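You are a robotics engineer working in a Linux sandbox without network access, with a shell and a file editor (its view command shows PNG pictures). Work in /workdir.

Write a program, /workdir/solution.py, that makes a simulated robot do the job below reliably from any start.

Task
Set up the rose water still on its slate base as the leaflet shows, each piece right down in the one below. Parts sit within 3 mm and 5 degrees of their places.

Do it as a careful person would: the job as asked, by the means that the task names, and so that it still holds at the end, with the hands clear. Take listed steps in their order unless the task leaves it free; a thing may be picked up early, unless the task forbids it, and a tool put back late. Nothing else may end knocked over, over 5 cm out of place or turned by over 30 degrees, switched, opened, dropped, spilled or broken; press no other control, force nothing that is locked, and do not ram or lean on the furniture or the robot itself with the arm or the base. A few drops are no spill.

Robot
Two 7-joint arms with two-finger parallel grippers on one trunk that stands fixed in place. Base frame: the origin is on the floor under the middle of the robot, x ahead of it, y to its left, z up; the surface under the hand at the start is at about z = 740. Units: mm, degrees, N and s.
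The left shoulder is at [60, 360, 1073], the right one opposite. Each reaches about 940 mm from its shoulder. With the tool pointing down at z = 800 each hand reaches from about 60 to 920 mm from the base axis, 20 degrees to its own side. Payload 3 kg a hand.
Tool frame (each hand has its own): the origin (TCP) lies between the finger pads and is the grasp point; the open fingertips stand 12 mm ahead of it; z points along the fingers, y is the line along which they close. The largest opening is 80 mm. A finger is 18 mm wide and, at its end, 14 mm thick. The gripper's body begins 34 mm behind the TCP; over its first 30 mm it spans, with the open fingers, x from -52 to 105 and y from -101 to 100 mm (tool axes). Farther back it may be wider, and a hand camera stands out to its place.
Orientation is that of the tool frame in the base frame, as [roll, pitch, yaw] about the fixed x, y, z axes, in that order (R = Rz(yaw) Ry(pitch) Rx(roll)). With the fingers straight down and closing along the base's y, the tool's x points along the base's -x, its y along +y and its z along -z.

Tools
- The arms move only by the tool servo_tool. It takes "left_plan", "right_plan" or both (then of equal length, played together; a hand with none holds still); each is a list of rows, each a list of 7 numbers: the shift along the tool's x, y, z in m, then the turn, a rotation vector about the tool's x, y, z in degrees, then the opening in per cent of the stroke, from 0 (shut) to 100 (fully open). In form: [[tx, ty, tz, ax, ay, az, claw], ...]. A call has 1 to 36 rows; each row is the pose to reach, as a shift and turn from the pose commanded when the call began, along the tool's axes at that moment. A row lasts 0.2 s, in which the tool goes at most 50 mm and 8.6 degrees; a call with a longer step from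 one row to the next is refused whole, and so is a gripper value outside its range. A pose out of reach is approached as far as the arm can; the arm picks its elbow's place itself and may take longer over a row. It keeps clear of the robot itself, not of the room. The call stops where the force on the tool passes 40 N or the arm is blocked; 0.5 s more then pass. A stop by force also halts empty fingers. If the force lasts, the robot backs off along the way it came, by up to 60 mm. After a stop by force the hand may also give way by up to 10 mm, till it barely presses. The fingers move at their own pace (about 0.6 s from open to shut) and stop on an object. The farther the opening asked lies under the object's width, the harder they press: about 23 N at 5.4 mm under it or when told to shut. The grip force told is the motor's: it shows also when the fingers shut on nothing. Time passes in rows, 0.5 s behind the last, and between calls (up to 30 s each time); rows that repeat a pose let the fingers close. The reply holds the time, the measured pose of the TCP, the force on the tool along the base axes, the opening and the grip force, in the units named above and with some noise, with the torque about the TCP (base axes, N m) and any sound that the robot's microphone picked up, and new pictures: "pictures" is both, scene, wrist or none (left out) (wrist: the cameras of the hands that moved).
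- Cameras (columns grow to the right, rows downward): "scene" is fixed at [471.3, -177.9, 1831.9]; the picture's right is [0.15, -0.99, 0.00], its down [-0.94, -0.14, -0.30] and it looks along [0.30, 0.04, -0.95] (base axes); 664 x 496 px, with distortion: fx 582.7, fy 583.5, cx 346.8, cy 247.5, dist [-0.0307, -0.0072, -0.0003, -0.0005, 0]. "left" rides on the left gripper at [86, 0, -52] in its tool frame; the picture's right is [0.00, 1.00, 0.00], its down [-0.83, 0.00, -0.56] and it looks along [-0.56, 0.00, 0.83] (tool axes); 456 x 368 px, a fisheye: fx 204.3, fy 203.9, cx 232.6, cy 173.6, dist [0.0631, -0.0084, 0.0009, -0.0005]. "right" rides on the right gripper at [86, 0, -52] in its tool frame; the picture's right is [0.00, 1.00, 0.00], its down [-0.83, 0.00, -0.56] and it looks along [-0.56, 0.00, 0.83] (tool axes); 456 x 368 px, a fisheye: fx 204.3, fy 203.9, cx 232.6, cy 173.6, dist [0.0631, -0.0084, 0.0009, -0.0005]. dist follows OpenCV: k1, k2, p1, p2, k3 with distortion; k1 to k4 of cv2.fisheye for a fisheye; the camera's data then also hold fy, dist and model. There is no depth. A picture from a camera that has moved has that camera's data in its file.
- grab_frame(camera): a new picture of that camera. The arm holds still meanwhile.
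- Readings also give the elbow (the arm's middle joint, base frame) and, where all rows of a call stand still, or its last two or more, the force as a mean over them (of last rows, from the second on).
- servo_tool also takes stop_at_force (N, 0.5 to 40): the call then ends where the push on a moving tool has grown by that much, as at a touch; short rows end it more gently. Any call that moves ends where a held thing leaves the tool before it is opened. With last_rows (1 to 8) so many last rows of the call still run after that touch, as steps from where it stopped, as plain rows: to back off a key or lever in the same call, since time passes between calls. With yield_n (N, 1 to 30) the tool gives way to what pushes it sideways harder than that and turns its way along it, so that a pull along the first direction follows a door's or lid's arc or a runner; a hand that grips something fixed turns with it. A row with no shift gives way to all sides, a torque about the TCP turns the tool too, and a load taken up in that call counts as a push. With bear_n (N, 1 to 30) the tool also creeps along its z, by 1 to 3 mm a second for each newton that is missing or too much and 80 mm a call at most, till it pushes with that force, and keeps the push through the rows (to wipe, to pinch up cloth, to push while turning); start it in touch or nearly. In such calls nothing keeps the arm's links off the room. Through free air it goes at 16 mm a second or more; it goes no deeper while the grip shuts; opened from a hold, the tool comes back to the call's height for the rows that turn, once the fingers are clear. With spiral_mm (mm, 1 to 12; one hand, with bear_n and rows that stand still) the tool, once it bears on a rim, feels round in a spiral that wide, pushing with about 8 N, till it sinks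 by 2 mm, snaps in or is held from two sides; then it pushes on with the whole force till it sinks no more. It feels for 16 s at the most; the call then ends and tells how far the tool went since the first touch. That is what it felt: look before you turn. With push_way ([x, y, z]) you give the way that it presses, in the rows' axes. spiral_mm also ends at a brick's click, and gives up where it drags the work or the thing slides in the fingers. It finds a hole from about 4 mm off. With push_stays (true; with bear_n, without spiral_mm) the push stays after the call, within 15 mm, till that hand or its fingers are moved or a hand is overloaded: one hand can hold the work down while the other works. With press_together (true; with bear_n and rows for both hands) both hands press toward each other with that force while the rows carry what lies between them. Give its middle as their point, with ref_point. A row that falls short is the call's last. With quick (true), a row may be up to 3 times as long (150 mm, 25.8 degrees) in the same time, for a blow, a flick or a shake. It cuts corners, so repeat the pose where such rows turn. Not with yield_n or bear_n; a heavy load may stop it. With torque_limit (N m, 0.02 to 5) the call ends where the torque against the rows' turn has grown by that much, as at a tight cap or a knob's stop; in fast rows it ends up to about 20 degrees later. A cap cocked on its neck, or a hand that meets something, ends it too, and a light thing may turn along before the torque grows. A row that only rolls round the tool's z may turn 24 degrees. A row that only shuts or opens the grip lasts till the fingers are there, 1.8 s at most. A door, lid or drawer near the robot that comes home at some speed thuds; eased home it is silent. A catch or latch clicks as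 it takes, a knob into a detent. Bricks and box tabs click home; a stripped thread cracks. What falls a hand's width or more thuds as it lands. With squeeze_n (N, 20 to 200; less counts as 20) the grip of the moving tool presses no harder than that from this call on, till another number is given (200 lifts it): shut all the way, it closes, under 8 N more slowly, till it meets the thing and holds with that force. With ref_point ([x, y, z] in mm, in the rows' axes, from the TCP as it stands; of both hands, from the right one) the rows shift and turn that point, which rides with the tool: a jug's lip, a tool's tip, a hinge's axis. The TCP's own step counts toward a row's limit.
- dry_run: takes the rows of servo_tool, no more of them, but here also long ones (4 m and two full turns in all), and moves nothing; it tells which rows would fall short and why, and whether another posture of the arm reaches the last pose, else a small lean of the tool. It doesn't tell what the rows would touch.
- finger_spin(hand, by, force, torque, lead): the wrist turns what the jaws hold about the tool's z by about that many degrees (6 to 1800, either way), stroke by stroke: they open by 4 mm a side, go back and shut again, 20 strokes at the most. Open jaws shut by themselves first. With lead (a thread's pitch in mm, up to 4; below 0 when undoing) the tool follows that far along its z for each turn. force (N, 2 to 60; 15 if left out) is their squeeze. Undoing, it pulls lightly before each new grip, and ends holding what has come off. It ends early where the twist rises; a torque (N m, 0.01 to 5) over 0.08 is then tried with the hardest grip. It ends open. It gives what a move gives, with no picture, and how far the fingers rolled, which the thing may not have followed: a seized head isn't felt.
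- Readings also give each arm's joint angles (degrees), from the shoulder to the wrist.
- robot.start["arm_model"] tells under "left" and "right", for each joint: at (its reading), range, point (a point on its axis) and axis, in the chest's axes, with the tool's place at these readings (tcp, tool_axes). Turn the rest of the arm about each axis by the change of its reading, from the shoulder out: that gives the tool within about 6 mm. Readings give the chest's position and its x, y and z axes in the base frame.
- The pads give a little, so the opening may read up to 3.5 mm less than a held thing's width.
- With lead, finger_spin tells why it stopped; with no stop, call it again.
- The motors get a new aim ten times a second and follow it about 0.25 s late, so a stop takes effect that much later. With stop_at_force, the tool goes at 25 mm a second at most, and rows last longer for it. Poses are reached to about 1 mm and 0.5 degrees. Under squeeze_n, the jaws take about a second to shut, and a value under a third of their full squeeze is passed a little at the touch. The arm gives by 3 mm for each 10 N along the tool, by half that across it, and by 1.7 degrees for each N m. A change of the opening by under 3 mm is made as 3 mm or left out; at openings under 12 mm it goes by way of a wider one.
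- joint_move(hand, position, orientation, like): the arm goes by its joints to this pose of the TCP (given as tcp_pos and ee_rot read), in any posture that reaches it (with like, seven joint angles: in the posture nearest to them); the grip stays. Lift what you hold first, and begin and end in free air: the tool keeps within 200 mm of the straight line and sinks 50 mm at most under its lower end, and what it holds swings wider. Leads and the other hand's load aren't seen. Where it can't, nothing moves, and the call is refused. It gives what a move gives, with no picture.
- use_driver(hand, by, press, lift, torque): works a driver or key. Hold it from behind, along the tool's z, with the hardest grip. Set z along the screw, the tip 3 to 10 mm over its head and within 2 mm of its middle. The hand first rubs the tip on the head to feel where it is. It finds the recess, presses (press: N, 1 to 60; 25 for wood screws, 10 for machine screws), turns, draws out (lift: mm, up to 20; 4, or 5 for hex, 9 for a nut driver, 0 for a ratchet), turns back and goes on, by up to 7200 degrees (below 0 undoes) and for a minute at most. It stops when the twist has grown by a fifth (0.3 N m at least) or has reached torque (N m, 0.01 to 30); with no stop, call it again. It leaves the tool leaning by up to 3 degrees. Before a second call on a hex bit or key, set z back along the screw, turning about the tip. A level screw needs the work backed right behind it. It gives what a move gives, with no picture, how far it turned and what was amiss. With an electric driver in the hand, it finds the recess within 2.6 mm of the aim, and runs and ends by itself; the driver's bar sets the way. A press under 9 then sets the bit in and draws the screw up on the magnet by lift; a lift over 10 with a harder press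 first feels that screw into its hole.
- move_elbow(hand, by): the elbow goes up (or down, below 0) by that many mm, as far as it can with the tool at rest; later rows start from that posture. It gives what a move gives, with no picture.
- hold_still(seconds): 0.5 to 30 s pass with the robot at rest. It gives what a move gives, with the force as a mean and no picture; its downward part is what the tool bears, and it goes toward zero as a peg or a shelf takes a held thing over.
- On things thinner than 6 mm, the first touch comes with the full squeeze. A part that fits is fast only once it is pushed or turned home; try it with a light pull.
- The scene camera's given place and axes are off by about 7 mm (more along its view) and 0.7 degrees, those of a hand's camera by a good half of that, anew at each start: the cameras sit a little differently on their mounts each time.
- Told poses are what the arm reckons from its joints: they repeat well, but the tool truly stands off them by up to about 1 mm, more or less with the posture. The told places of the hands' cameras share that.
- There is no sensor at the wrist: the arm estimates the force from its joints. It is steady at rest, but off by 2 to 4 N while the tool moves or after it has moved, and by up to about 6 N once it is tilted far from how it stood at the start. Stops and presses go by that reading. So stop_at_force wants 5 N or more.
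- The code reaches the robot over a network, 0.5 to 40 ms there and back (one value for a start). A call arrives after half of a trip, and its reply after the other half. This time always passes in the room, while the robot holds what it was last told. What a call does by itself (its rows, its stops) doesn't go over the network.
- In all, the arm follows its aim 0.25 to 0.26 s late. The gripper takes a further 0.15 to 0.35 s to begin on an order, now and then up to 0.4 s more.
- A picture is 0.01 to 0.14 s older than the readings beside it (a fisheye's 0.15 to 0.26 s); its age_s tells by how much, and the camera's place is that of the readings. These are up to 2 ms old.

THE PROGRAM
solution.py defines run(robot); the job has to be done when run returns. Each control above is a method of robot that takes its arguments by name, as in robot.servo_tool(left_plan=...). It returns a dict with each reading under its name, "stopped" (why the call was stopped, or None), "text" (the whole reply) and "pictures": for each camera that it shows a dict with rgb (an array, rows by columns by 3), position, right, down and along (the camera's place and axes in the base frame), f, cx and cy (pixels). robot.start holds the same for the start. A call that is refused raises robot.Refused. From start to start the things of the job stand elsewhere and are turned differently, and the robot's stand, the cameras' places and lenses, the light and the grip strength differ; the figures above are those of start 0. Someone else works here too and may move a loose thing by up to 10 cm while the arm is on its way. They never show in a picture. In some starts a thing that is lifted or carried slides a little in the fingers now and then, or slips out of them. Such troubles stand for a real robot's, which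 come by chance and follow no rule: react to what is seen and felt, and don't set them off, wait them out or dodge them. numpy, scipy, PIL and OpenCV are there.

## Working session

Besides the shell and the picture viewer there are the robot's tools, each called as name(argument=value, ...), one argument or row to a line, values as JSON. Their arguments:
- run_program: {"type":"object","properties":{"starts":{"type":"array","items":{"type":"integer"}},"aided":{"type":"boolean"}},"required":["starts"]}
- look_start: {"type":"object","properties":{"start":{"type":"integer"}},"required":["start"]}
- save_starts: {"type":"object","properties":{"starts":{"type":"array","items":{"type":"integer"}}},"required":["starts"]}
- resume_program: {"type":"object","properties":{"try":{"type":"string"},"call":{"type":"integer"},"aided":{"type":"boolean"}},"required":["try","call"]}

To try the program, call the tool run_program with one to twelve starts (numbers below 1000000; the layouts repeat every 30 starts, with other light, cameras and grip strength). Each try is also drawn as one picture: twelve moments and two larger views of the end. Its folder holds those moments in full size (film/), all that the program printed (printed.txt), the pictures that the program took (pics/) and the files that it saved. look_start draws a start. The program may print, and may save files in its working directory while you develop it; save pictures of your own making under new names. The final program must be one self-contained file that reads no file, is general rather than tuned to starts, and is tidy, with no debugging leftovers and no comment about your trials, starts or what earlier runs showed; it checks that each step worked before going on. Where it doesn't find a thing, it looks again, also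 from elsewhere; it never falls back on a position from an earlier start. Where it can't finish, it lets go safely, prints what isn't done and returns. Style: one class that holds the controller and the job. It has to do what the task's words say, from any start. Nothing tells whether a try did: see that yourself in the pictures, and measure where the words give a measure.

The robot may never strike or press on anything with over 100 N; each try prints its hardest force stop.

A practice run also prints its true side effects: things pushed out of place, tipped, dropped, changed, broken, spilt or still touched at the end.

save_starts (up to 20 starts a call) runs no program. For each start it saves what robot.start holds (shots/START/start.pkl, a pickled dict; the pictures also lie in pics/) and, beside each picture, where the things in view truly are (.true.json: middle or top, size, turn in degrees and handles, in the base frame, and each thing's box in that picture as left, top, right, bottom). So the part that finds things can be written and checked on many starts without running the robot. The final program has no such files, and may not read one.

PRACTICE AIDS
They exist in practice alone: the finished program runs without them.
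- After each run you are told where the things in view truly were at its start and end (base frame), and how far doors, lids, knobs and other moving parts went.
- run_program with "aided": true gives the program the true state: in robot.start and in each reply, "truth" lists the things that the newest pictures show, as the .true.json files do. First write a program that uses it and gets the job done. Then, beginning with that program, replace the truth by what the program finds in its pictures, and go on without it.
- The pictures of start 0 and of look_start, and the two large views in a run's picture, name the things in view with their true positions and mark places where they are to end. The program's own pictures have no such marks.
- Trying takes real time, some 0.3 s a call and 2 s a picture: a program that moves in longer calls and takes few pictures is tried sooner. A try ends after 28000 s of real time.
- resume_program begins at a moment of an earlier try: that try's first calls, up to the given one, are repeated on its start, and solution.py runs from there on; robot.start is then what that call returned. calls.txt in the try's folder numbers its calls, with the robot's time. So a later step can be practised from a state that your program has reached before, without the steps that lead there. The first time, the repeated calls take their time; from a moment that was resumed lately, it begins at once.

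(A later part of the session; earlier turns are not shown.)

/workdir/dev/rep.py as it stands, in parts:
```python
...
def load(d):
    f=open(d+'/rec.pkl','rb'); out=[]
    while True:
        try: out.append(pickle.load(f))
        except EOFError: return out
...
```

run_program(
  starts=[1,2,3,5,6,7,9,10],
  aided=true,
)

```text
start 1: the program ran to its end; ended at 2133 s after 870 calls; force stops 0; side effects: still cooler on the floor; picture: runs/023_start1/film.png
truly, at the start (base frame, mm): slate base middle [756.0, -1.0, 754.0], turned -84.0 degrees; tea light middle [869.0, 221.0, 748.0], turned -127.0 degrees; stove sleeve middle [660.0, 222.0, 762.0], turned 35.0 degrees; copper boiler middle [666.0, 370.0, 786.0], turned -20.0 degrees; petal column middle [773.0, 247.0, 768.0], turned -163.0 degrees; onion head middle [815.0, 383.0, 770.0], turned -60.0 degrees; rose water bottle middle [914.0, -143.0, 782.0], turned -170.0 degrees; coil cooler middle [603.0, -321.0, 792.0], turned -154.0 degrees; swan neck pipe middle [744.0, -235.0, 802.0], turned -87.0 degrees; cooler block middle [630.0, -185.0, 753.0], turned -90.0 degrees; pipe rest middle [744.0, -235.0, 777.0], turned -87.0 degrees; name plate middle [660.0, 500.0, 765.0], turned -90.0 degrees; plate block middle [660.0, 500.0, 750.0], turned -90.0 degrees; rose head middle [651.0, 606.0, 788.0], turned -50.0 degrees; glass dome middle [800.0, 555.0, 822.0], turned -90.0 degrees
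truly, at the end (base frame, mm): slate base middle [756.0, -1.0, 754.0], turned -84.0 degrees; stove sleeve middle [750.0, 53.0, 778.0], turned 36.0 degrees; copper boiler middle [749.0, 54.0, 839.0], turned -19.0 degrees; petal column middle [749.0, 55.0, 903.0], turned -163.0 degrees; onion head middle [750.0, 54.0, 951.0], turned -60.0 degrees; rose water bottle middle [764.0, -66.0, 799.0], turned -160.0 degrees; coil cooler middle [737.0, -363.0, 27.0], turned 21.0 degrees; swan neck pipe middle [744.0, -235.0, 802.0], turned -87.0 degrees; rose head middle [651.0, 606.0, 788.0], turned -50.0 degrees; name plate middle [660.0, 500.0, 765.0], turned -90.0 degrees; plate block middle [660.0, 500.0, 750.0], turned -90.0 degrees; rose block middle [650.0, 605.0, 755.0], turned -90.0 degrees; cooler block middle [630.0, -185.0, 753.0], turned -90.0 degrees
Setback: test drop of the coil cooler at [ 682. -112.  788.].
Setback: not found: coil cooler.
Setback: not found: coil cooler.
Setback: not found: coil cooler.
Setback: not found: coil cooler.
Setback: not found: coil cooler.
Setback: not found: coil cooler.
Setback: not found: coil cooler.
Setback: not found: coil cooler.
Setback: not found: coil cooler.
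Setback: not found: coil cooler.
Setback: not found: coil cooler.
Setback: not found: coil cooler.
Setback: not found: coil cooler.
remaining ['coil cooler', 'pipe']

start 2: the program ran to its end; ended at 1910 s after 816 calls; force stops 0; side effects: still cooler on the floor; picture: runs/023_start2/film.png
truly, at the start (base frame, mm): slate base middle [780.0, 50.0, 754.0], turned -80.0 degrees; tea light middle [611.0, 99.0, 748.0], turned 102.0 degrees; stove sleeve middle [632.0, 180.0, 762.0], turned 136.0 degrees; copper boiler middle [661.0, 370.0, 786.0], turned 132.0 degrees; petal column middle [802.0, 274.0, 768.0], turned 165.0 degrees; onion head middle [907.0, 307.0, 770.0], turned 162.0 degrees; rose water bottle middle [640.0, 15.0, 782.0], turned -112.0 degrees; coil cooler middle [653.0, -163.0, 802.0], turned -129.0 degrees; swan neck pipe middle [768.0, -192.0, 802.0], turned -96.0 degrees; cooler block middle [653.0, -163.0, 753.0], turned -129.0 degrees; pipe rest middle [768.0, -192.0, 777.0], turned -96.0 degrees; name plate middle [660.0, 550.0, 765.0], turned -90.0 degrees; plate block middle [660.0, 550.0, 750.0], turned -90.0 degrees; glass dome middle [800.0, 605.0, 822.0], turned -90.0 degrees; rose head middle [651.0, 656.0, 788.0], turned -50.0 degrees
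truly, at the end (base frame, mm): slate base middle [780.0, 50.0, 754.0], turned -80.0 degrees; stove sleeve middle [771.0, 105.0, 778.0], turned 136.0 degrees; copper boiler middle [771.0, 104.0, 839.0], turned 132.0 degrees; petal column middle [770.0, 104.0, 903.0], turned 164.0 degrees; onion head middle [770.0, 104.0, 951.0], turned 137.0 degrees; rose water bottle middle [791.0, -13.0, 799.0], turned -110.0 degrees; swan neck pipe middle [768.0, -192.0, 802.0], turned -96.0 degrees; rose head middle [651.0, 656.0, 788.0], turned -50.0 degrees; name plate middle [660.0, 550.0, 765.0], turned -90.0 degrees; plate block middle [660.0, 550.0, 750.0], turned -90.0 degrees; rose block middle [650.0, 655.0, 755.0], turned -90.0 degrees; cooler block middle [653.0, -163.0, 753.0], turned -129.0 degrees
Setback: the onion head was gone when the fingers came down.
Setback: test drop of the coil cooler at [719. -24. 829.].
Setback: the coil cooler slipped out of the fingers.
Setback: not found: coil cooler.
Setback: not found: coil cooler.
Setback: not found: coil cooler.
Setback: not found: coil cooler.
Setback: no way was found to move the coil cooler.
Setback: not found: coil cooler.
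Setback: not found: coil cooler.
Setback: not found: coil cooler.
Setback: the coil cooler is not where it was.
Setback: not found: coil cooler.
Setback: not found: coil cooler.
remaining ['coil cooler', 'pipe']

start 3: the program ran to its end; ended at 843 s after 503 calls; force stops 0; side effects: none; picture: runs/023_start3/film.png
truly, at the start (base frame, mm): slate base middle [745.0, 105.0, 754.0], turned -90.0 degrees; tea light middle [577.0, 286.0, 748.0], turned -159.0 degrees; stove sleeve middle [619.0, 110.0, 762.0], turned 34.0 degrees; copper boiler middle [684.0, 352.0, 786.0], turned 50.0 degrees; petal column middle [876.0, 175.0, 768.0], turned -159.0 degrees; onion head middle [864.0, 345.0, 770.0], turned -87.0 degrees; rose water bottle middle [583.0, -222.0, 782.0], turned 87.0 degrees; coil cooler middle [885.0, 67.0, 792.0], turned -103.0 degrees; swan neck pipe middle [726.0, -175.0, 802.0], turned -96.0 degrees; cooler block middle [630.0, -85.0, 753.0], turned -90.0 degrees; pipe rest middle [726.0, -174.0, 777.0], turned -96.0 degrees
truly, at the end (base frame, mm): slate base middle [745.0, 105.0, 754.0], turned -90.0 degrees; stove sleeve middle [745.0, 160.0, 778.0], turned 34.0 degrees; copper boiler middle [745.0, 160.0, 839.0], turned 48.0 degrees; petal column middle [745.0, 160.0, 903.0], turned -158.0 degrees; onion head middle [746.0, 160.0, 951.0], turned -87.0 degrees; rose water bottle middle [746.0, 40.0, 798.0], turned 87.0 degrees; coil cooler middle [746.0, 40.0, 879.0], turned -165.0 degrees; swan neck pipe middle [682.0, -90.0, 744.0], turned -79.0 degrees; rose head middle [651.0, 706.0, 788.0], turned -50.0 degrees; name plate middle [660.0, 600.0, 765.0], turned -90.0 degrees; plate block middle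 [660.0, 600.0, 750.0], turned -90.0 degrees; rose block middle [650.0, 705.0, 755.0], turned -90.0 degrees
Setback: test drop of the coil cooler at [700. 147. 788.].
Setback: the boiler is not where it was.
Setback: test drop of the pipe at [685. -64. 784.].
Setback: no way was found to move the pipe.
Setback: no way was found to move the pipe.
Setback: no way was found to move the pipe.
Setback: not found: pipe.
Setback: not found: pipe.
Setback: not found: pipe.
Setback: not found: pipe.
Setback: not found: pipe.
Setback: not found: pipe.
Setback: not found: pipe.
Setback: not found: pipe.
remaining ['pipe']

start 5: the program ran to its end; ended at 718 s after 444 calls; force stops 0; side effects: none; picture: runs/023_start5/film.png
truly, at the start (base frame, mm): slate base middle [764.0, 134.0, 754.0], turned -13.0 degrees; tea light middle [550.0, 161.0, 748.0], turned 140.0 degrees; stove sleeve middle [603.0, 314.0, 762.0], turned 94.0 degrees; copper boiler middle [698.0, 482.0, 786.0], turned -165.0 degrees; petal column middle [727.0, 306.0, 768.0], turned 103.0 degrees; onion head middle [833.0, 406.0, 770.0], turned -146.0 degrees; rose water bottle middle [570.0, 34.0, 782.0], turned 128.0 degrees; coil cooler middle [841.0, -84.0, 792.0], turned -23.0 degrees; swan neck pipe middle [727.0, -160.0, 802.0], turned -105.0 degrees; cooler block middle [630.0, -85.0, 753.0], turned -90.0 degrees; pipe rest middle [727.0, -160.0, 777.0], turned -105.0 degrees
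truly, at the end (base frame, mm): slate base middle [731.0, 123.0, 754.0], turned -14.0 degrees; stove sleeve middle [677.0, 136.0, 778.0], turned 94.0 degrees; copper boiler middle [678.0, 135.0, 839.0], turned -165.0 degrees; petal column middle [678.0, 135.0, 903.0], turned 103.0 degrees; onion head middle [678.0, 135.0, 951.0], turned -146.0 degrees; rose water bottle middle [794.0, 107.0, 798.0], turned 140.0 degrees; coil cooler middle [793.0, 107.0, 877.0], turned -45.0 degrees; swan neck pipe middle [891.0, -162.0, 744.0], turned -49.0 degrees; rose head middle [651.0, 706.0, 788.0], turned -50.0 degrees; name plate middle [660.0, 600.0, 765.0], turned -90.0 degrees; plate block middle [660.0, 600.0, 750.0], turned -90.0 degrees; rose block middle [650.0, 705.0, 755.0], turned -90.0 degrees
Setback: test drop of the coil cooler at [839. -84. 798.].
Setback: test drop of the pipe at [ 723. -142.  786.].
Setback: no way was found to move the pipe.
Setback: no way was found to move the pipe.
Setback: no way was found to move the pipe.
Setback: no way was found to move the pipe.
Setback: not found: pipe.
Setback: no way was found to move the pipe.
Setback: no way was found to move the pipe.
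Setback: not found: pipe.
Setback: no way was found to move the pipe.
Setback: no way was found to move the pipe.
Setback: not found: pipe.
Setback: not found: pipe.
remaining ['pipe']

start 6: the program ran to its end; ended at 2018 s after 887 calls; force stops 0; side effects: still head on the floor; still column broken; picture: runs/023_start6/film.png
truly, at the start (base frame, mm): slate base middle [736.0, -104.0, 754.0], turned -92.0 degrees; tea light middle [853.0, -94.0, 748.0], turned 100.0 degrees; stove sleeve middle [613.0, -32.0, 762.0], turned -113.0 degrees; copper boiler middle [729.0, 137.0, 786.0], turned -1.0 degrees; petal column middle [846.0, 108.0, 768.0], turned -69.0 degrees; onion head middle [807.0, 281.0, 770.0], turned 36.0 degrees; rose water bottle middle [592.0, -194.0, 782.0], turned 100.0 degrees; coil cooler middle [847.0, -281.0, 792.0], turned 173.0 degrees; swan neck pipe middle [757.0, -364.0, 802.0], turned -88.0 degrees; cooler block middle [630.0, -285.0, 753.0], turned -90.0 degrees; pipe rest middle [757.0, -363.0, 777.0], turned -88.0 degrees; name plate middle [660.0, 400.0, 765.0], turned -90.0 degrees; plate block middle [660.0, 400.0, 750.0], turned -90.0 degrees; glass dome middle [800.0, 455.0, 822.0], turned -90.0 degrees; rose head middle [651.0, 506.0, 788.0], turned -50.0 degrees
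truly, at the end (base frame, mm): slate base middle [736.0, -104.0, 754.0], turned -92.0 degrees; tea light middle [738.0, -49.0, 764.0], turned 100.0 degrees; stove sleeve middle [628.0, -89.0, 762.0], turned -91.0 degrees; copper boiler middle [551.0, -104.0, 790.0], turned 73.0 degrees; petal column middle [830.0, 8631.0, -59995.0], turned -37.0 degrees; onion head middle [-505.0, 201.0, 26.0], turned 113.0 degrees; rose water bottle middle [734.0, -168.0, 798.0], turned 101.0 degrees; coil cooler middle [733.0, -168.0, 879.0], turned -69.0 degrees; swan neck pipe middle [672.0, -309.0, 757.0], turned -106.0 degrees; rose head middle [651.0, 506.0, 788.0], turned -50.0 degrees; cooler block middle [630.0, -285.0, 753.0], turned -90.0 degrees; rose block middle [650.0, 505.0, 755.0], turned -90.0 degrees; name plate middle [660.0, 400.0, 765.0], turned -90.0 degrees; plate block middle [660.0, 400.0, 750.0], turned -90.0 degrees; pipe rest middle [757.0, -363.0, 777.0], turned -88.0 degrees
Setback: test drop of the coil cooler at [ 787. -199.  868.].
Setback: test drop of the pipe at [ 678. -279.  780.].
Setback: no way was found to move the pipe.
Setback: no way was found to move the pipe.
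Setback: not found: onion head, pipe.
Setback: not found: petal column, onion head.
Setback: not found: petal column, onion head, pipe.
Setback: not found: petal column, onion head.
Setback: not found: petal column, onion head.
Setback: not found: petal column.
Setback: not found: petal column.
Setback: not found: petal column, onion head.
Setback: not found: petal column, onion head, pipe.
Setback: not found: petal column, onion head.
remaining ['stove sleeve', 'boiler', 'petal column', 'onion head', 'pipe']

start 7: the program ran to its end; ended at 775 s after 472 calls; force stops 0; side effects: none; picture: runs/023_start7/film.png
truly, at the start (base frame, mm): slate base middle [764.0, 93.0, 754.0], turned -87.0 degrees; tea light middle [599.0, 122.0, 748.0], turned 83.0 degrees; stove sleeve middle [609.0, 214.0, 762.0], turned -29.0 degrees; copper boiler middle [677.0, 348.0, 786.0], turned -138.0 degrees; petal column middle [914.0, 206.0, 768.0], turned 118.0 degrees; onion head middle [834.0, 339.0, 770.0], turned -81.0 degrees; rose water bottle middle [648.0, -158.0, 782.0], turned -24.0 degrees; coil cooler middle [619.0, 1.0, 802.0], turned -99.0 degrees; swan neck pipe middle [791.0, -180.0, 802.0], turned -83.0 degrees; pipe rest middle [791.0, -179.0, 777.0], turned -83.0 degrees; cooler block middle [619.0, 1.0, 753.0], turned -99.0 degrees; name plate middle [660.0, 600.0, 765.0], turned -90.0 degrees; plate block middle [660.0, 600.0, 750.0], turned -90.0 degrees; leaflet middle [1048.0, -114.0, 873.0], turned -77.0 degrees
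truly, at the end (base frame, mm): slate base middle [764.0, 93.0, 754.0], turned -87.0 degrees; stove sleeve middle [762.0, 147.0, 778.0], turned -29.0 degrees; copper boiler middle [763.0, 147.0, 839.0], turned -138.0 degrees; petal column middle [762.0, 147.0, 903.0], turned 118.0 degrees; onion head middle [762.0, 146.0, 951.0], turned -77.0 degrees; rose water bottle middle [767.0, 29.0, 798.0], turned -24.0 degrees; coil cooler middle [768.0, 29.0, 877.0], turned -6.0 degrees; swan neck pipe middle [663.0, -20.0, 744.0], turned -57.0 degrees; rose head middle [651.0, 706.0, 788.0], turned -50.0 degrees; name plate middle [660.0, 600.0, 765.0], turned -90.0 degrees; plate block middle [660.0, 600.0, 750.0], turned -90.0 degrees; rose block middle [650.0, 705.0, 755.0], turned -90.0 degrees
Setback: test drop of the coil cooler at [766.  28. 864.].
Setback: test drop of the pipe at [653.   8. 822.].
Setback: no way was found to move the pipe.
Setback: no way was found to move the pipe.
Setback: not found: pipe.
Setback: not found: pipe.
Setback: no way was found to move the pipe.
Setback: not found: pipe.
Setback: no way was found to move the pipe.
Setback: no way was found to move the pipe.
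Setback: not found: pipe.
Setback: not found: pipe.
Setback: not found: pipe.
Setback: not found: pipe.
remaining ['pipe']

start 9: the program ran to its end; ended at 822 s after 481 calls; force stops 0; side effects: none; picture: runs/023_start9/film.png
truly, at the start (base frame, mm): slate base middle [776.0, 10.0, 754.0], turned -90.0 degrees; tea light middle [667.0, 21.0, 748.0], turned -79.0 degrees; stove sleeve middle [622.0, 133.0, 762.0], turned -92.0 degrees; copper boiler middle [641.0, 381.0, 786.0], turned 104.0 degrees; petal column middle [630.0, 209.0, 768.0], turned -90.0 degrees; onion head middle [732.0, 247.0, 770.0], turned -105.0 degrees; rose water bottle middle [575.0, -36.0, 782.0], turned -149.0 degrees; coil cooler middle [833.0, -180.0, 792.0], turned -99.0 degrees; swan neck pipe middle [750.0, -218.0, 802.0], turned -98.0 degrees; cooler block middle [630.0, -185.0, 753.0], turned -90.0 degrees; name plate middle [660.0, 500.0, 765.0], turned -90.0 degrees; plate block middle [660.0, 500.0, 750.0], turned -90.0 degrees; rose head middle [651.0, 606.0, 788.0], turned -50.0 degrees; glass dome middle [800.0, 555.0, 822.0], turned -90.0 degrees; pipe rest middle [750.0, -218.0, 777.0], turned -98.0 degrees; rose block middle [650.0, 605.0, 755.0], turned -90.0 degrees
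truly, at the end (base frame, mm): slate base middle [776.0, 10.0, 754.0], turned -90.0 degrees; stove sleeve middle [776.0, 65.0, 778.0], turned -92.0 degrees; copper boiler middle [777.0, 65.0, 839.0], turned 105.0 degrees; petal column middle [777.0, 65.0, 903.0], turned -90.0 degrees; onion head middle [777.0, 64.0, 951.0], turned -109.0 degrees; rose water bottle middle [777.0, -55.0, 798.0], turned -148.0 degrees; coil cooler middle [777.0, -55.0, 877.0], turned -10.0 degrees; swan neck pipe middle [691.0, -111.0, 744.0], turned -103.0 degrees; rose head middle [651.0, 606.0, 788.0], turned -50.0 degrees; name plate middle [660.0, 500.0, 765.0], turned -90.0 degrees; plate block middle [660.0, 500.0, 750.0], turned -90.0 degrees; rose block middle [650.0, 605.0, 755.0], turned -90.0 degrees; cooler block middle [630.0, -185.0, 753.0], turned -90.0 degrees
Setback: test drop of the coil cooler at [ 834. -180.  807.].
Setback: test drop of the pipe at [ 683. -145.  776.].
Setback: not found: pipe.
Setback: not found: pipe.
Setback: no way was found to move the pipe.
Setback: not found: pipe.
Setback: not found: pipe.
Setback: not found: pipe.
Setback: not found: pipe.
Setback: not found: pipe.
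Setback: not found: pipe.
Setback: not found: pipe.
Setback: not found: pipe.
Setback: not found: pipe.
remaining ['pipe']

start 10: the program ran to its end; ended at 715 s after 458 calls; force stops 0; side effects: none; picture: runs/023_start10/film.png
truly, at the start (base frame, mm): slate base middle [769.0, 60.0, 754.0], turned 178.0 degrees; tea light middle [590.0, -77.0, 748.0], turned -118.0 degrees; stove sleeve middle [585.0, 111.0, 762.0], turned -149.0 degrees; copper boiler middle [584.0, 243.0, 786.0], turned 3.0 degrees; petal column middle [720.0, 267.0, 768.0], turned 12.0 degrees; onion head middle [623.0, 341.0, 770.0], turned 81.0 degrees; rose water bottle middle [828.0, -102.0, 782.0], turned -100.0 degrees; coil cooler middle [658.0, -186.0, 802.0], turned -78.0 degrees; swan neck pipe middle [755.0, -245.0, 802.0], turned -91.0 degrees; cooler block middle [658.0, -186.0, 753.0], turned -78.0 degrees; pipe rest middle [755.0, -245.0, 777.0], turned -91.0 degrees; name plate middle [660.0, 500.0, 765.0], turned -90.0 degrees; plate block middle [660.0, 500.0, 750.0], turned -90.0 degrees; rose head middle [651.0, 606.0, 788.0], turned -50.0 degrees; glass dome middle [800.0, 555.0, 822.0], turned -90.0 degrees
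truly, at the end (base frame, mm): slate base middle [769.0, 60.0, 754.0], turned 178.0 degrees; stove sleeve middle [823.0, 58.0, 778.0], turned -125.0 degrees; copper boiler middle [823.0, 58.0, 839.0], turned 3.0 degrees; petal column middle [823.0, 58.0, 903.0], turned 0.0 degrees; onion head middle [823.0, 58.0, 951.0], turned 68.0 degrees; rose water bottle middle [705.0, 63.0, 798.0], turned -88.0 degrees; coil cooler middle [704.0, 63.0, 877.0], turned -78.0 degrees; swan neck pipe middle [768.0, -158.0, 749.0], turned -151.0 degrees; rose head middle [651.0, 606.0, 788.0], turned -50.0 degrees; name plate middle [660.0, 500.0, 765.0], turned -90.0 degrees; plate block middle [660.0, 500.0, 750.0], turned -90.0 degrees; rose block middle [650.0, 605.0, 755.0], turned -90.0 degrees; cooler block middle [658.0, -185.0, 753.0], turned -78.0 degrees
Setback: test drop of the coil cooler at [ 667. -147.  789.].
Setback: test drop of the pipe at [720. -34. 851.].
Setback: no way was found to move the pipe.
Setback: no way was found to move the pipe.
Setback: no way was found to move the pipe.
Setback: no way was found to move the pipe.
Setback: not found: pipe.
Setback: not found: pipe.
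Setback: not found: pipe.
Setback: no way was found to move the pipe.
Setback: not found: pipe.
Setback: not found: pipe.
Setback: not found: pipe.
Setback: not found: pipe.
remaining ['pipe']
```

```bash
cd /workdir; grep -v -e ' there ' -e ' found ' runs/023_start6/log.txt | awk '/coil c plan/{f=1} f' | cut -c1-150 | head -60
```

```text
151/56  268s coil c plan   [848.4 -280.7 740.0] right lean 0 cost 0.7 yaw 60->60 
153/57  271s coil c hover  d[-0.5 1.0 -0.0] r[0.0 -0.0 0.0] m0.73 n244
155/58  275s coil c low    d[-0.9 -0.3 -0.0] r[0.0 -0.0 0.0] m0.53 n176
157/59  277s coil c grip   d[0.2 0.5 -0.0] r[0.0 0.0 0.0] m0.66 n155 at[848.1 -279.2 740.0] gap 31.3 52.7 F 0 31
159/59  282s !! test drop of the coil cooler at [ 787. -199.  868.]
164/60  290s !! truth coil cooler [847.0, -408.0, 767.0] tilt 90
186/70  326s coil c close  [901.6 -417.8 766.5] m0.56 axis [-56.4 9.9 1.5]
186/70  326s coil c fallen [901.6 -417.8 766.5] m0.56 axis [-56.4 9.9 1.5]
186/70  326s coil c plan   [901.6 -417.8 766.5] right lean 1 cost 22.5 yaw 170->0 [567.5 -440.0 767.0]
190/71  351s coil c hover  d[-3.1 -0.4 -1.5] r[-0.3 -1.8 -0.1] m0.66 n240
192/72  358s coil c low    d[-0.0 1.1 -0.0] r[0.1 0.8 0.5] m0.36 n155
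194/73  360s coil c grip   d[-0.1 -0.5 0.0] r[-0.0 0.0 0.1] m0.28 n133 at[898.4 -418.6 765.0] gap 79.6 53.4 F 0 31
198/74  371s coil c load   d[0.9 0.1 8.8] r[0.0 6.5 -0.0] m0.30 n116
202/74  382s coil c plan   [567.5 -440.0 767.0] right lean -38 cost 16.8 yaw 5->169 [580.0 -440.0 740.0]
205/75  390s coil c hover  d[-1.4 10.3 -0.9] r[0.0 1.0 -0.1] m0.61 n255
207/76  398s coil c low    d[0.9 -0.7 0.2] r[0.0 0.4 0.8] m0.59 n165
209/77  399s coil c grip   d[0.1 -0.0 -0.0] r[0.0 -0.0 0.1] m0.45 n145 at[566.2 -429.7 766.1] gap 79.6 53.8 F 0 31
213/78  408s coil c load   d[0.5 -0.6 -0.2] r[-0.2 -0.4 0.0] m0.52 n146
217/78  418s coil c plan   [580.0 -440.0 740.0] right lean -0 cost 0.0 yaw 48->48 
219/79  423s coil c hover  d[-0.5 0.3 -0.0] r[0.0 -0.0 0.0] m0.44 n242
221/80  428s coil c low    d[0.0 -0.2 -0.0] r[0.0 -0.0 0.0] m0.42 n180
223/81  430s coil c grip   d[0.9 1.0 0.1] r[0.0 0.0 0.0] m0.55 n158 at[580.4 -438.7 740.1] gap 79.6 52.2 F 0 30
230/84  440s coil c load   d[0.2 0.6 0.6] r[0.2 0.0 0.0] m0.70 n160
230/84  440s bottle seat   d[0.1 1.2 0.0] r[0.0 0.0 -0.0] m0.70 n459
232/84  447s coil c press  d[0.4 0.4 3.1] r[0.3 -0.1 0.0] m0.55 n158
233/84  449s coil c press2 d[0.7 0.5 3.0] r[0.3 -0.1 0.0] m0.55 n158
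236/85  453s coil c placed d[-0.1 -0.4 2.7] r[0.3 -0.0 0.0] m0.64 n248 at[733.9 -167.5 827.4]
236/85  453s pipe   plan   [758.0 -363.7 752.0] right lean 0 cost 0.0 yaw 92->87 
239/86  457s pipe   hover  d[-1.5 0.9 0.0] r[0.0 0.0 0.0] m0.66 n218
241/87  461s pipe   low    d[-0.4 -1.3 0.0] r[0.0 0.0 -0.3] m0.67 n118
243/88  462s pipe   grip   d[-0.2 -0.0 0.0] r[-0.0 0.0 -0.1] m0.52 n99 at[756.3 -362.8 752.0] gap 79.6 7.6 F 0 34
245/88  466s !! test drop of the pipe at [ 678. -279.  780.]
249/89  474s !! truth swan neck pipe [672.0, -309.0, 757.0] tilt 53
304/112  548s onion  atseat d[0.7 0.8 3.4] r[-0.2 -0.6 0.0] m0.48 n300
331/121  611s onion  close  [663.8 -335.7 765.4] m0.37 axis [53.9 -0.4 19.5]
331/121  611s onion  close  [709.2 -268.6 794.4] m0.33 axis [-57.3 0.1 0.9]
331/121  611s onion  close  [664.4 -306.1 795.5] m0.34 axis [-57.2 0.5 -2.8]
340/124  642s onion  close  [709.2 -268.6 794.4] m0.33 axis [-57.3 0.1 0.9]
340/124  642s onion  close  [664.4 -306.1 795.5] m0.34 axis [-57.2 0.5 -2.8]
340/124  642s onion  close  [672.6 410.4 781.2] m0.21 axis [-46.6 2.8 -33.2]
340/124  642s !! not found: onion head, pipe
359/132  671s boiler atseat d[-0.0 -1.7 -1.2] r[0.2 -0.2 0.0] m0.18 n682
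367/135  696s boiler close  [575.0 -85.7 757.9] m0.53 axis [-29.7 -23.3 43.1]
367/135  696s boiler close  [645.4 -102.4 762.7] m0.38 axis [1.4 43.0 37.9]
367/135  696s boiler fallen [575.0 -85.7 757.9] m0.53 axis [-29.7 -23.3 43.1]
374/138  726s onion  close  [680.1 -270.8 804.8] m0.31 axis [1.1 46.4 -33.6]
374/138  726s onion  close  [660.1 -338.8 765.6] m0.34 axis [53.6 1.0 20.1]
374/138  726s onion  close  [751.2 -315.1 746.4] m0.36 axis [12.9 9.8 55.0]
383/141  754s onion  close  [751.2 -315.1 746.4] m0.36 axis [12.9 9.8 55.0]
383/141  754s onion  close  [685.0 391.1 778.2] m0.20 axis [-54.7 1.6 -17.0]
383/141  754s onion  close  [672.8 407.3 757.3] m0.23 axis [52.4 -0.7 23.1]
391/144  783s petal  close  [603.8 -334.1 779.2] m0.27 axis [54.7 10.9 13.0]
398/147  802s petal  close  [603.8 -334.1 779.2] m0.27 axis [54.7 10.9 13.0]
408/150  819s petal  close  [603.8 -334.1 779.2] m0.27 axis [54.7 10.9 13.0]
408/150  819s petal  close  [713.8 -325.3 793.5] m0.33 axis [-56.6 8.4 -2.2]
408/150  819s petal  close  [610.8 -279.2 794.4] m0.31 axis [57.3 0.4 0.4]
408/150  819s !! not found: petal column, onion head
446/164  895s onion  close  [660.5 -339.0 763.7] m0.32 axis [52.7 -0.8 22.4]
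446/164  895s onion  close  [680.4 -229.4 807.3] m0.33 axis [-3.4 -46.3 -33.5]
446/164  895s onion  close  [759.8 -306.7 743.7] m0.35 axis [-10.3 -10.2 55.4]
```

View /workdir/runs/023_start6/film.png

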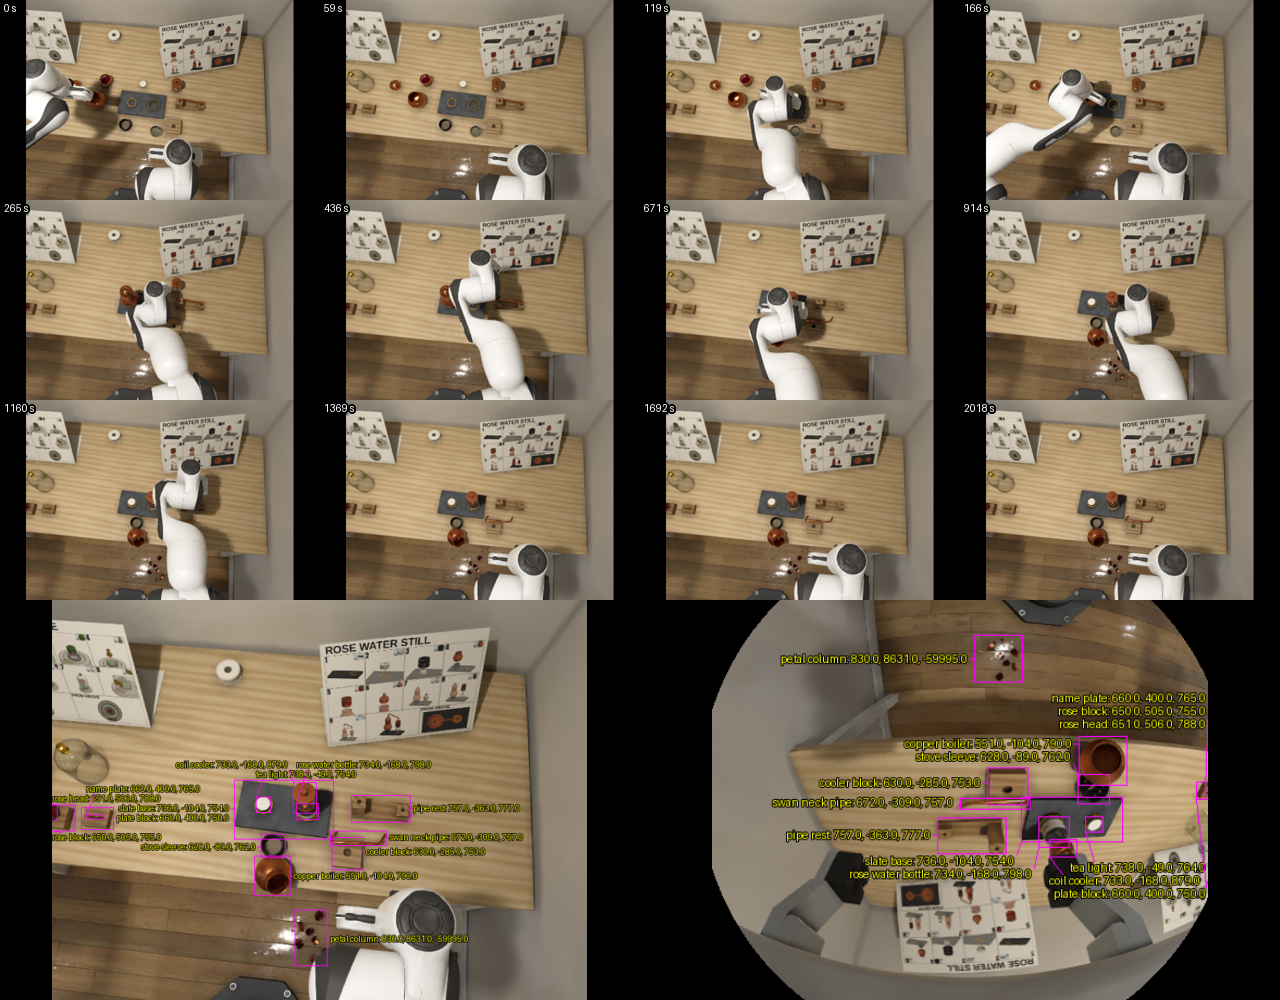

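```bash
cd /workdir; awk -F/ '$1+0>=245 && $1+0<=331' runs/023_start6/log.txt | grep -e onion -e '!!' -e pipe -e petal -e slate | cut -c1-130; cd dev; python3 - <<'E'
from rep import *
import re
rec=load('/workdir/runs/023_start6')
for n in range(283,345):
    nm,kw,r=rec[n]
    if nm=='grab_frame':
        t=[(x['centre'],x['tilt']) for x in r['truth'] if x['name']=='onion head']; print(n,'pic',t); continue
    h='left' if 'left_plan' in kw or kw.get('hand')=='left' else 'right'
    if n>296 and n<335: print(n,nm[:5],h[0],np.array(r[h+'_tcp_pos']),np.round(r[h+'_ee_rot']),len(kw.get(h+'_plan',[])),re.findall(r'heard[^\n]*',r['text']))
E
```

```text
245/88  466s !! test drop of the pipe at [ 678. -279.  780.]
249/89  474s !! truth swan neck pipe [672.0, -309.0, 757.0] tilt 53
265/96  493s slate  there  d[0.9 3.2 0.0] r[0.0 0.0 0.2] m0.71 n518
265/96  493s onion  there  d[0.1 0.1 0.0] r[0.0 0.0 -0.0] m0.43 n290
265/96  493s pipe   there  d[-1.9 0.3 0.0] r[0.0 -0.0 0.0] m0.30 n612
265/96  493s pipe   found  [896.2 567.5 752.0] m0.41 axis [-0.0 -0.0 57.3]
265/96  493s !! no way was found to move the pipe
284/104  520s slate  there  d[0.8 3.3 0.0] r[0.0 0.0 0.1] m0.79 n510
284/104  520s onion  there  d[0.1 0.2 0.0] r[0.0 0.0 -0.0] m0.50 n461
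284/104  520s pipe   there  d[3.8 8.3 0.0] r[0.0 0.0 2.0] m0.44 n447
284/104  520s pipe   found  [981.2 -538.6 752.0] m0.45 axis [0.0 -0.0 57.3]
284/104  520s !! no way was found to move the pipe
304/112  548s slate  there  d[0.6 2.6 0.0] r[0.0 0.0 0.1] m0.68 n515
304/112  548s onion  there  d[-1.5 1.4 0.0] r[0.0 -0.0 0.0] m0.36 n324
304/112  548s petal  there  d[-1.1 -1.4 0.0] r[0.0 0.0 -0.0] m0.46 n463
304/112  548s onion  there  d[-1.5 1.4 0.0] r[0.0 -0.0 0.0] m0.36 n324
304/112  548s pipe   there  d[-1.2 0.6 -0.0] r[0.0 0.0 0.4] m0.32 n361
304/112  548s onion  atseat d[0.7 0.8 3.4] r[-0.2 -0.6 0.0] m0.48 n300
331/121  611s onion  close  [663.8 -335.7 765.4] m0.37 axis [53.9 -0.4 19.5]
331/121  611s onion  close  [709.2 -268.6 794.4] m0.33 axis [-57.3 0.1 0.9]
331/121  611s onion  close  [664.4 -306.1 795.5] m0.34 axis [-57.2 0.5 -2.8]
284 pic [([739.0, -49.0, 951.0], 0)]
287 pic [([739.0, -49.0, 951.0], 0)]
289 pic [([739.0, -49.0, 951.0], 0)]
291 pic [([739.0, -49.0, 951.0], 0)]
293 pic [([739.0, -49.0, 951.0], 0)]
297 joint r [ 640.5 -379.9  954.6] [-180.   -0.  180.] 0 []
298 pic [([739.0, -49.0, 951.0], 0)]
299 servo r [ 769.6 -318.8  954.2] [ 180.    0. -180.] 5 []
300 pic [([739.0, -49.0, 951.0], 0)]
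301 servo r [ 751.1  -69.7 1015.3] [-180.   -0.  180.] 8 []
302 pic [([739.0, -49.0, 951.0], 0)]
303 servo r [ 639.8 -150.5  954.7] [180.   0. 180.] 6 []
304 pic [([739.0, -49.0, 951.0], 0)]
305 servo r [739.7 -47.7 964.6] [180.   0. -80.] 16 []
306 joint r [739.4 -47.7 964.5] [-180.    0.  -80.] 0 []
307 pic [([739.0, -49.0, 951.0], 0)]
308 servo r [739.8 -47.3 964.7] [-180.    0. -155.] 12 []
309 pic [([739.0, -49.0, 951.0], 0)]
310 servo r [739.5 -47.  965.3] [180.  -0. 130.] 12 []
311 joint r [739.5 -46.9 965.4] [-180.    0.  130.] 0 []
312 pic [([739.0, -49.0, 951.0], 0)]
313 servo r [ 449.6 -370.9 1087.4] [180.   0. 179.] 14 ['heard: crash, thud, thud, thud, thud']
314 servo l [798.5 580.3 900.5] [180.   0. 122.] 15 []
315 pic [([-527.0, 129.0, 26.0], 107)]
316 servo l [797.6 579.9 900. ] [ 180.    0. -163.] 12 []
317 joint l [797.6 579.9 900. ] [ 180.    0. -163.] 0 []
318 pic [([-470.0, 223.0, 26.0], 107)]
319 servo l [798.1 580.  900.1] [180.   0. -88.] 12 []
320 joint l [798.3 579.7 900.7] [180.   0. -88.] 0 []
321 pic [([-505.0, 201.0, 26.0], 107)]
322 servo l [ 429.6  509.5 1088.8] [ 180.    0. -158.] 14 []
323 joint l [ 429.5  509.7 1089.2] [ 180.    0. -158.] 0 []
324 servo r [ 675.8 -336.6  899.6] [-180.    0. -103.] 13 []
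325 pic [([-505.0, 201.0, 26.0], 107)]
326 servo r [ 675.6 -336.3  900.3] [ 180.   -0. -178.] 12 []
327 joint r [ 675.5 -336.7  900.3] [-180.   -0. -178.] 0 []
328 pic [([-505.0, 201.0, 26.0], 107)]
329 servo r [ 675.2 -335.7  900.1] [-180.   -0.  107.] 12 []
330 joint r [ 675.3 -336.2  900.3] [-180.   -0.  107.] 0 []
331 pic [([-505.0, 201.0, 26.0], 107)]
332 servo r [ 449.5 -369.3 1090. ] [-180.    0.  178.] 12 []
333 servo l [648.6 390.  899.3] [-180.    0.  108.] 15 []
334 pic [([-505.0, 201.0, 26.0], 107)]
337 pic [([-505.0, 201.0, 26.0], 107)]
340 pic [([-505.0, 201.0, 26.0], 107)]
343 pic [([-505.0, 201.0, 26.0], 107)]
```

```bash
cd /workdir/dev; python3 - <<'E'
from rep import *
for st in (1,2,3,5,6,7,9,10):
    rec=load('/workdir/runs/023_start%d'%st); last={}
    for nm,kw,r in rec[1:]:
        for t in r.get('truth') or []: last[t['name']]=(t['centre'],t['tilt'],t['foot_top_z'])
    print(st,[last[k] for k in('coil cooler','rose water bottle','swan neck pipe')])
E
cd ..; tail -qn1 runs/023_start*/log.txt; grep -h "slate  there" runs/023_start{3,5,7,9,10}/log.txt | awk 'NR%6==1' | cut -c1-90; for s in 1 2 3; do echo "== $s"; grep -v -e ' there ' -e ' found ' runs/023_start$s/log.txt | awk '/coil c plan/{f=1} f' | grep -v -e hover -e ' low ' -e ' seat '| cut -c1-140 | head -24; done
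```

```text
1 [([737.0, -363.0, 27.0], 90, [-4.0, 59.0]), ([764.0, -66.0, 799.0], 0, [756.0, 841.0]), ([744.0, -235.0, 802.0], 0, [752.0, 852.0])]
2 [([897.0, -441.0, 27.0], 90, [-8.0, 62.0]), ([791.0, -13.0, 799.0], 0, [756.0, 841.0]), ([768.0, -192.0, 802.0], 0, [752.0, 852.0])]
3 [([746.0, 40.0, 879.0], 180, [827.0, 932.0]), ([746.0, 40.0, 798.0], 0, [756.0, 841.0]), ([682.0, -90.0, 744.0], 90, [740.0, 748.0])]
5 [([793.0, 107.0, 877.0], 0, [825.0, 930.0]), ([794.0, 107.0, 798.0], 0, [756.0, 841.0]), ([891.0, -162.0, 744.0], 90, [740.0, 748.0])]
6 [([733.0, -168.0, 879.0], 180, [827.0, 932.0]), ([734.0, -168.0, 798.0], 0, [756.0, 841.0]), ([672.0, -309.0, 757.0], 53, [707.0, 807.0])]
7 [([768.0, 29.0, 877.0], 0, [825.0, 930.0]), ([767.0, 29.0, 798.0], 0, [756.0, 841.0]), ([663.0, -20.0, 744.0], 90, [740.0, 748.0])]
9 [([777.0, -55.0, 877.0], 0, [825.0, 930.0]), ([777.0, -55.0, 798.0], 0, [756.0, 841.0]), ([691.0, -111.0, 744.0], 90, [740.0, 748.0])]
10 [([704.0, 63.0, 877.0], 0, [825.0, 930.0]), ([705.0, 63.0, 798.0], 0, [756.0, 841.0]), ([768.0, -158.0, 749.0], 90, [739.0, 759.0])]
cpu 849 {'left': [2.23, 3.94, -0.97, 0.32, -0.43, -0.17], 'right': [0.23, 2.45, -4.68, -0.52, 0.04, -0.12]}
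cpu 53 {'left': [-4.38, -2.39, 1.87, 0.23, -0.19, 0.07], 'right': [-0.03, -0.98, -3.91, -0.04, 0.14, 0.38]}
cpu 628 {'left': [0.71, -0.04, -3.12, -0.16, 0.6, -0.15], 'right': [1.08, 0.48, -3.07, -0.09, 0.25, 0.02]}
cpu 111 {'left': [0.05, 0.34, -8.07, -0.29, 0.25, 0.13], 'right': [0.51, -1.84, 4.84, -0.35, -0.28, 0.16]}
cpu 83 {'left': [-2.8, 0.42, 3.6, -0.55, 0.22, -0.08], 'right': [-4.99, -1.43, 0.23, -0.26, -0.06, 0.15]}
cpu 631 {'left': [1.33, -1.83, 5.67, -0.39, 0.06, 0.26], 'right': [4.96, 5.2, 9.22, -0.17, 0.12, -0.12]}
cpu 94 {'left': [0.1, -1.24, -4.83, -0.28, -0.36, 0.51], 'right': [-1.49, 2.47, 8.36, 0.15, -0.04, -0.17]}
cpu 110 {'left': [-2.28, 1.54, 5.13, -0.28, 0.19, 0.42], 'right': [4.45, 3.34, 5.99, -0.28, -0.07, -0.08]}
 35/14   52s slate  there  d[0.0 0.1 -0.0] r[0.0 -0.0 -0.0] m0.86 n508
365/137  661s slate  there  d[-0.0 -0.8 -0.0] r[-0.0 0.0 0.0] m0.73 n507
482/185  811s slate  there  d[-0.5 -0.9 -0.0] r[0.0 0.0 -0.1] m0.85 n507
268/103  472s slate  there  d[-0.1 -0.7 0.0] r[-0.0 -0.0 0.2] m0.85 n431
385/151  634s slate  there  d[-0.4 -1.0 0.0] r[-0.0 0.0 0.1] m0.77 n434
255/94  484s slate  there  d[-1.6 0.8 -0.0] r[-0.0 -0.0 0.5] m0.66 n508
372/142  644s slate  there  d[-1.5 1.0 -0.0] r[0.0 0.0 0.5] m0.61 n519
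 34/14   51s slate  there  d[0.1 0.2 0.0] r[-0.0 -0.0 0.1] m0.78 n489
344/127  640s slate  there  d[-0.2 1.2 -0.0] r[0.0 -0.0 0.2] m0.76 n522
461/175  793s slate  there  d[-0.8 1.0 -0.0] r[-0.0 -0.0 0.2] m0.73 n528
281/104  468s slate  there  d[-0.1 -0.6 -0.0] r[0.0 0.0 0.1] m0.86 n468
398/152  632s slate  there  d[0.0 -0.9 -0.0] r[0.0 0.0 0.1] m0.85 n468
== 1
150/56  260s coil c plan   [603.4 -320.6 740.0] right lean 0 cost 0.0 yaw 60->60 
156/59  269s coil c grip   d[-0.5 -0.4 -0.0] r[0.0 -0.0 -0.0] m0.53 n173 at[603.7 -320.6 740.0] gap 31.6 52.9 F 0 30
158/59  274s !! test drop of the coil cooler at [ 682. -112.  788.]
162/60  282s !! truth coil cooler [737.0, -363.0, 27.0] tilt 90
186/70  328s coil c close  [569.4 488.2 763.9] m0.28 axis [56.1 -0.3 11.9]
186/70  328s coil c close  [768.3 492.2 769.1] m0.26 axis [-57.2 -0.1 -2.5]
195/73  355s coil c close  [768.3 492.2 769.1] m0.26 axis [-57.2 -0.1 -2.5]
195/73  355s coil c close  [681.3 -73.2 746.2] m0.28 axis [32.5 11.7 45.7]
195/73  355s coil c close  [710.4 -142.6 760.6] m0.25 axis [6.9 33.1 46.2]
205/76  384s coil c close  [664.6 490.5 746.0] m0.30 axis [36.1 -2.6 44.4]
205/76  384s coil c close  [665.1 511.4 747.4] m0.33 axis [35.3 -2.7 45.1]
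205/76  384s coil c close  [659.7 478.3 741.4] m0.28 axis [-26.1 22.6 45.7]
205/76  384s !! not found: coil cooler
236/87  460s coil c close  [764.5 472.5 769.4] m0.27 axis [-56.0 12.0 -0.3]
236/87  460s coil c close  [664.3 448.5 745.1] m0.23 axis [-18.0 29.0 46.0]
243/90  484s coil c close  [771.3 50.2 801.3] m0.34 axis [-6.3 -56.9 -1.5]
243/90  484s coil c close  [677.7 -70.0 748.0] m0.27 axis [34.2 10.0 44.9]
243/90  484s coil c close  [757.9 -71.6 795.4] m0.25 axis [-46.9 -29.0 -15.8]
253/93  520s coil c close  [757.9 -71.6 795.4] m0.25 axis [-46.9 -29.0 -15.8]
253/93  520s coil c close  [566.1 510.1 789.8] m0.29 axis [53.6 -11.9 -16.5]
253/93  520s coil c close  [745.7 492.8 766.2] m0.29 axis [-57.3 0.1 -0.6]
263/96  549s coil c close  [566.1 510.1 789.8] m0.29 axis [53.6 -11.9 -16.5]
263/96  549s coil c close  [745.7 492.8 766.2] m0.29 axis [-57.3 0.1 -0.6]
263/96  549s coil c close  [762.0 -69.4 797.0] m0.35 axis [54.8 10.4 -13.0]
== 2
165/64  284s coil c plan   [653.3 -163.9 750.0] right lean 12 cost 1.0 yaw 24->47 
171/67  294s coil c grip   d[-0.1 0.3 0.0] r[0.0 0.0 0.0] m0.70 n155 at[653.6 -162.6 750.0] gap 31.3 52.1 F 0 27
173/67  299s !! test drop of the coil cooler at [719. -24. 829.]
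177/68  307s !! truth coil cooler [664.0, 45.0, 767.0] tilt 90
200/78  350s coil c close  [685.3 -3.5 766.2] m0.63 axis [-22.0 52.9 0.0]
200/78  350s coil c fallen [685.3 -3.5 766.2] m0.63 axis [-22.0 52.9 0.0]
200/78  350s bottle plan   [790.6 -14.3 756.0] right lean 6 cost 7.2 yaw 60->60 [580.0 200.0 740.0]
207/81  384s bottle grip   d[0.5 -0.4 0.0] r[0.0 0.0 0.0] m0.58 n126 at[791.4 -14.6 756.0] gap 80.0 52.9 F 0 28
210/82  391s bottle load   d[-0.4 -0.1 -0.1] r[-0.2 0.3 -0.0] m0.66 n127
214/82  401s coil c plan   [685.3 -3.5 766.2] left lean -32 cost 53.7 yaw -58->-57 [626.2 -45.5 767.0]
222/85  430s coil c grip   d[-0.1 -0.0 0.0] r[0.0 0.0 -0.2] m0.53 n203 at[686.5 -2.8 765.4] gap 53.5 67.8 F 27 0
225/86  435s coil c load   d[0.1 0.1 0.7] r[0.3 0.2 -0.4] m0.62 n197
229/86  445s coil c plan   [626.2 -45.5 767.0] left lean 32 cost 19.3 yaw -62->-230 [600.0 -320.0 740.0]
236/89  463s coil c grip   d[0.2 0.1 0.0] r[-0.0 -0.0 0.0] m0.36 n68 at[633.9 -40.1 767.3] gap 53.3 67.8 F 27 0
240/90  472s coil c load   d[-5.9 6.3 -20.6] r[5.2 4.7 0.0] m0.51 n101
244/90  483s bottle plan   [580.0 200.0 740.0] right lean 6 cost 0.8 yaw 60->60 
253/93  509s bottle grip   d[-0.2 0.1 0.0] r[0.0 0.0 -0.0] m0.68 n128 at[580.4 200.4 740.0] gap 68.2 52.9 F 0 27
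258/95  517s bottle load   d[-0.4 0.1 -0.2] r[-0.2 0.2 -0.0] m0.65 n125
260/95  526s bottle press  d[0.4 0.8 -0.2] r[0.0 0.1 -0.0] m0.68 n128
263/96  529s bottle placed d[0.2 1.2 0.3] r[0.3 0.5 -0.0] m0.64 n192 at[790.1 -13.9 756.3]
263/96  529s coil c plan   [600.0 -320.0 740.0] right lean 12 cost 1.0 yaw 12->47 
269/99  540s coil c grip   d[0.2 1.1 0.0] r[0.0 -0.0 0.0] m0.58 n194 at[601.4 -328.0 740.0] gap 68.2 52.7 F 0 27
   call 271 stopped in row 6 (right hand): the held thing left the tool; the commanded pose is now the measured one
271/99  543s !! the coil cooler slipped out of the fingers
== 3
 35/14   52s coil c plan   [886.2 67.7 740.0] left lean 30 cost 11.0 yaw -23->-23 [580.0 200.0 740.0]
 42/17   72s coil c grip   d[0.5 1.2 0.1] r[0.0 -0.0 0.0] m0.52 n189 at[884.9 67.4 740.1] gap 53.5 79.9 F 31 0
 44/17   77s !! test drop of the coil cooler at [700. 147. 788.]
 49/18   87s !! truth coil cooler [743.0, 57.0, 792.0] tilt 105
 71/28  126s coil c close  [771.5 -364.0 762.7] m0.32 axis [55.6 1.6 14.0]
 79/31  148s coil c close  [750.4 3.5 793.3] m0.39 axis [-7.0 56.7 4.4]
 79/31  148s coil c close  [750.3 154.2 791.7] m0.31 axis [-6.5 -56.9 -2.7]
 79/31  148s coil c close  [741.9 161.9 788.8] m0.26 axis [-52.6 -22.7 -0.6]
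 87/34  178s coil c close  [748.6 4.1 794.0] m0.37 axis [-5.7 56.9 4.2]
 87/34  178s coil c close  [774.4 -52.2 769.0] m0.32 axis [-20.8 51.4 14.5]
 87/34  178s coil c close  [716.1 146.3 782.5] m0.32 axis [17.0 -54.7 1.7]
 87/34  178s coil c fallen [750.4 3.5 793.3] m0.39 axis [-7.0 56.7 4.4]
 87/34  178s coil c plan   [750.4 3.5 793.3] left lean 26 cost 19.1 yaw -79->-14 [580.0 200.0 740.0]
 94/37  219s coil c grip   d[0.5 0.1 0.0] r[0.0 -0.0 0.0] m0.49 n56 at[751.0 4.6 793.3] gap 53.5 79.9 F 31 0
 97/38  226s coil c load   d[-10.1 2.0 -2.8] r[1.4 6.8 -0.1] m0.49 n75
101/38  236s tea li plan   [577.3 286.3 740.0] left lean -12 cost 2.3 yaw 47->-0 
107/41  250s tea li grip   d[0.5 0.3 0.0] r[-0.0 -0.0 -0.0] m0.72 n47 at[578.4 285.8 740.0] gap 36.5 79.9 F 18 0
114/44  259s tea li load   d[1.1 0.2 -0.9] r[0.0 -0.3 -0.0] m0.88 n49
116/44  264s tea li press  d[0.6 0.7 -1.1] r[0.1 -0.0 0.0] m0.72 n47
119/45  268s tea li placed d[-0.5 -0.0 -0.6] r[0.1 -0.4 0.0] m0.93 n59 at[745.0 160.7 755.4]
119/45  268s stove  plan   [619.6 109.8 740.0] left lean -6 cost 0.9 yaw -24->-24 
125/48  280s stove  grip   d[0.6 0.2 0.0] r[-0.0 0.0 -0.0] m0.63 n114 at[620.1 110.4 740.0] gap 58.3 79.9 F 31 0
132/51  288s stove  load   d[0.1 0.0 -0.0] r[-0.0 0.1 -0.0] m0.50 n113
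134/51  294s stove  press  d[0.3 0.3 -0.4] r[0.1 0.1 -0.0] m0.63 n114
```

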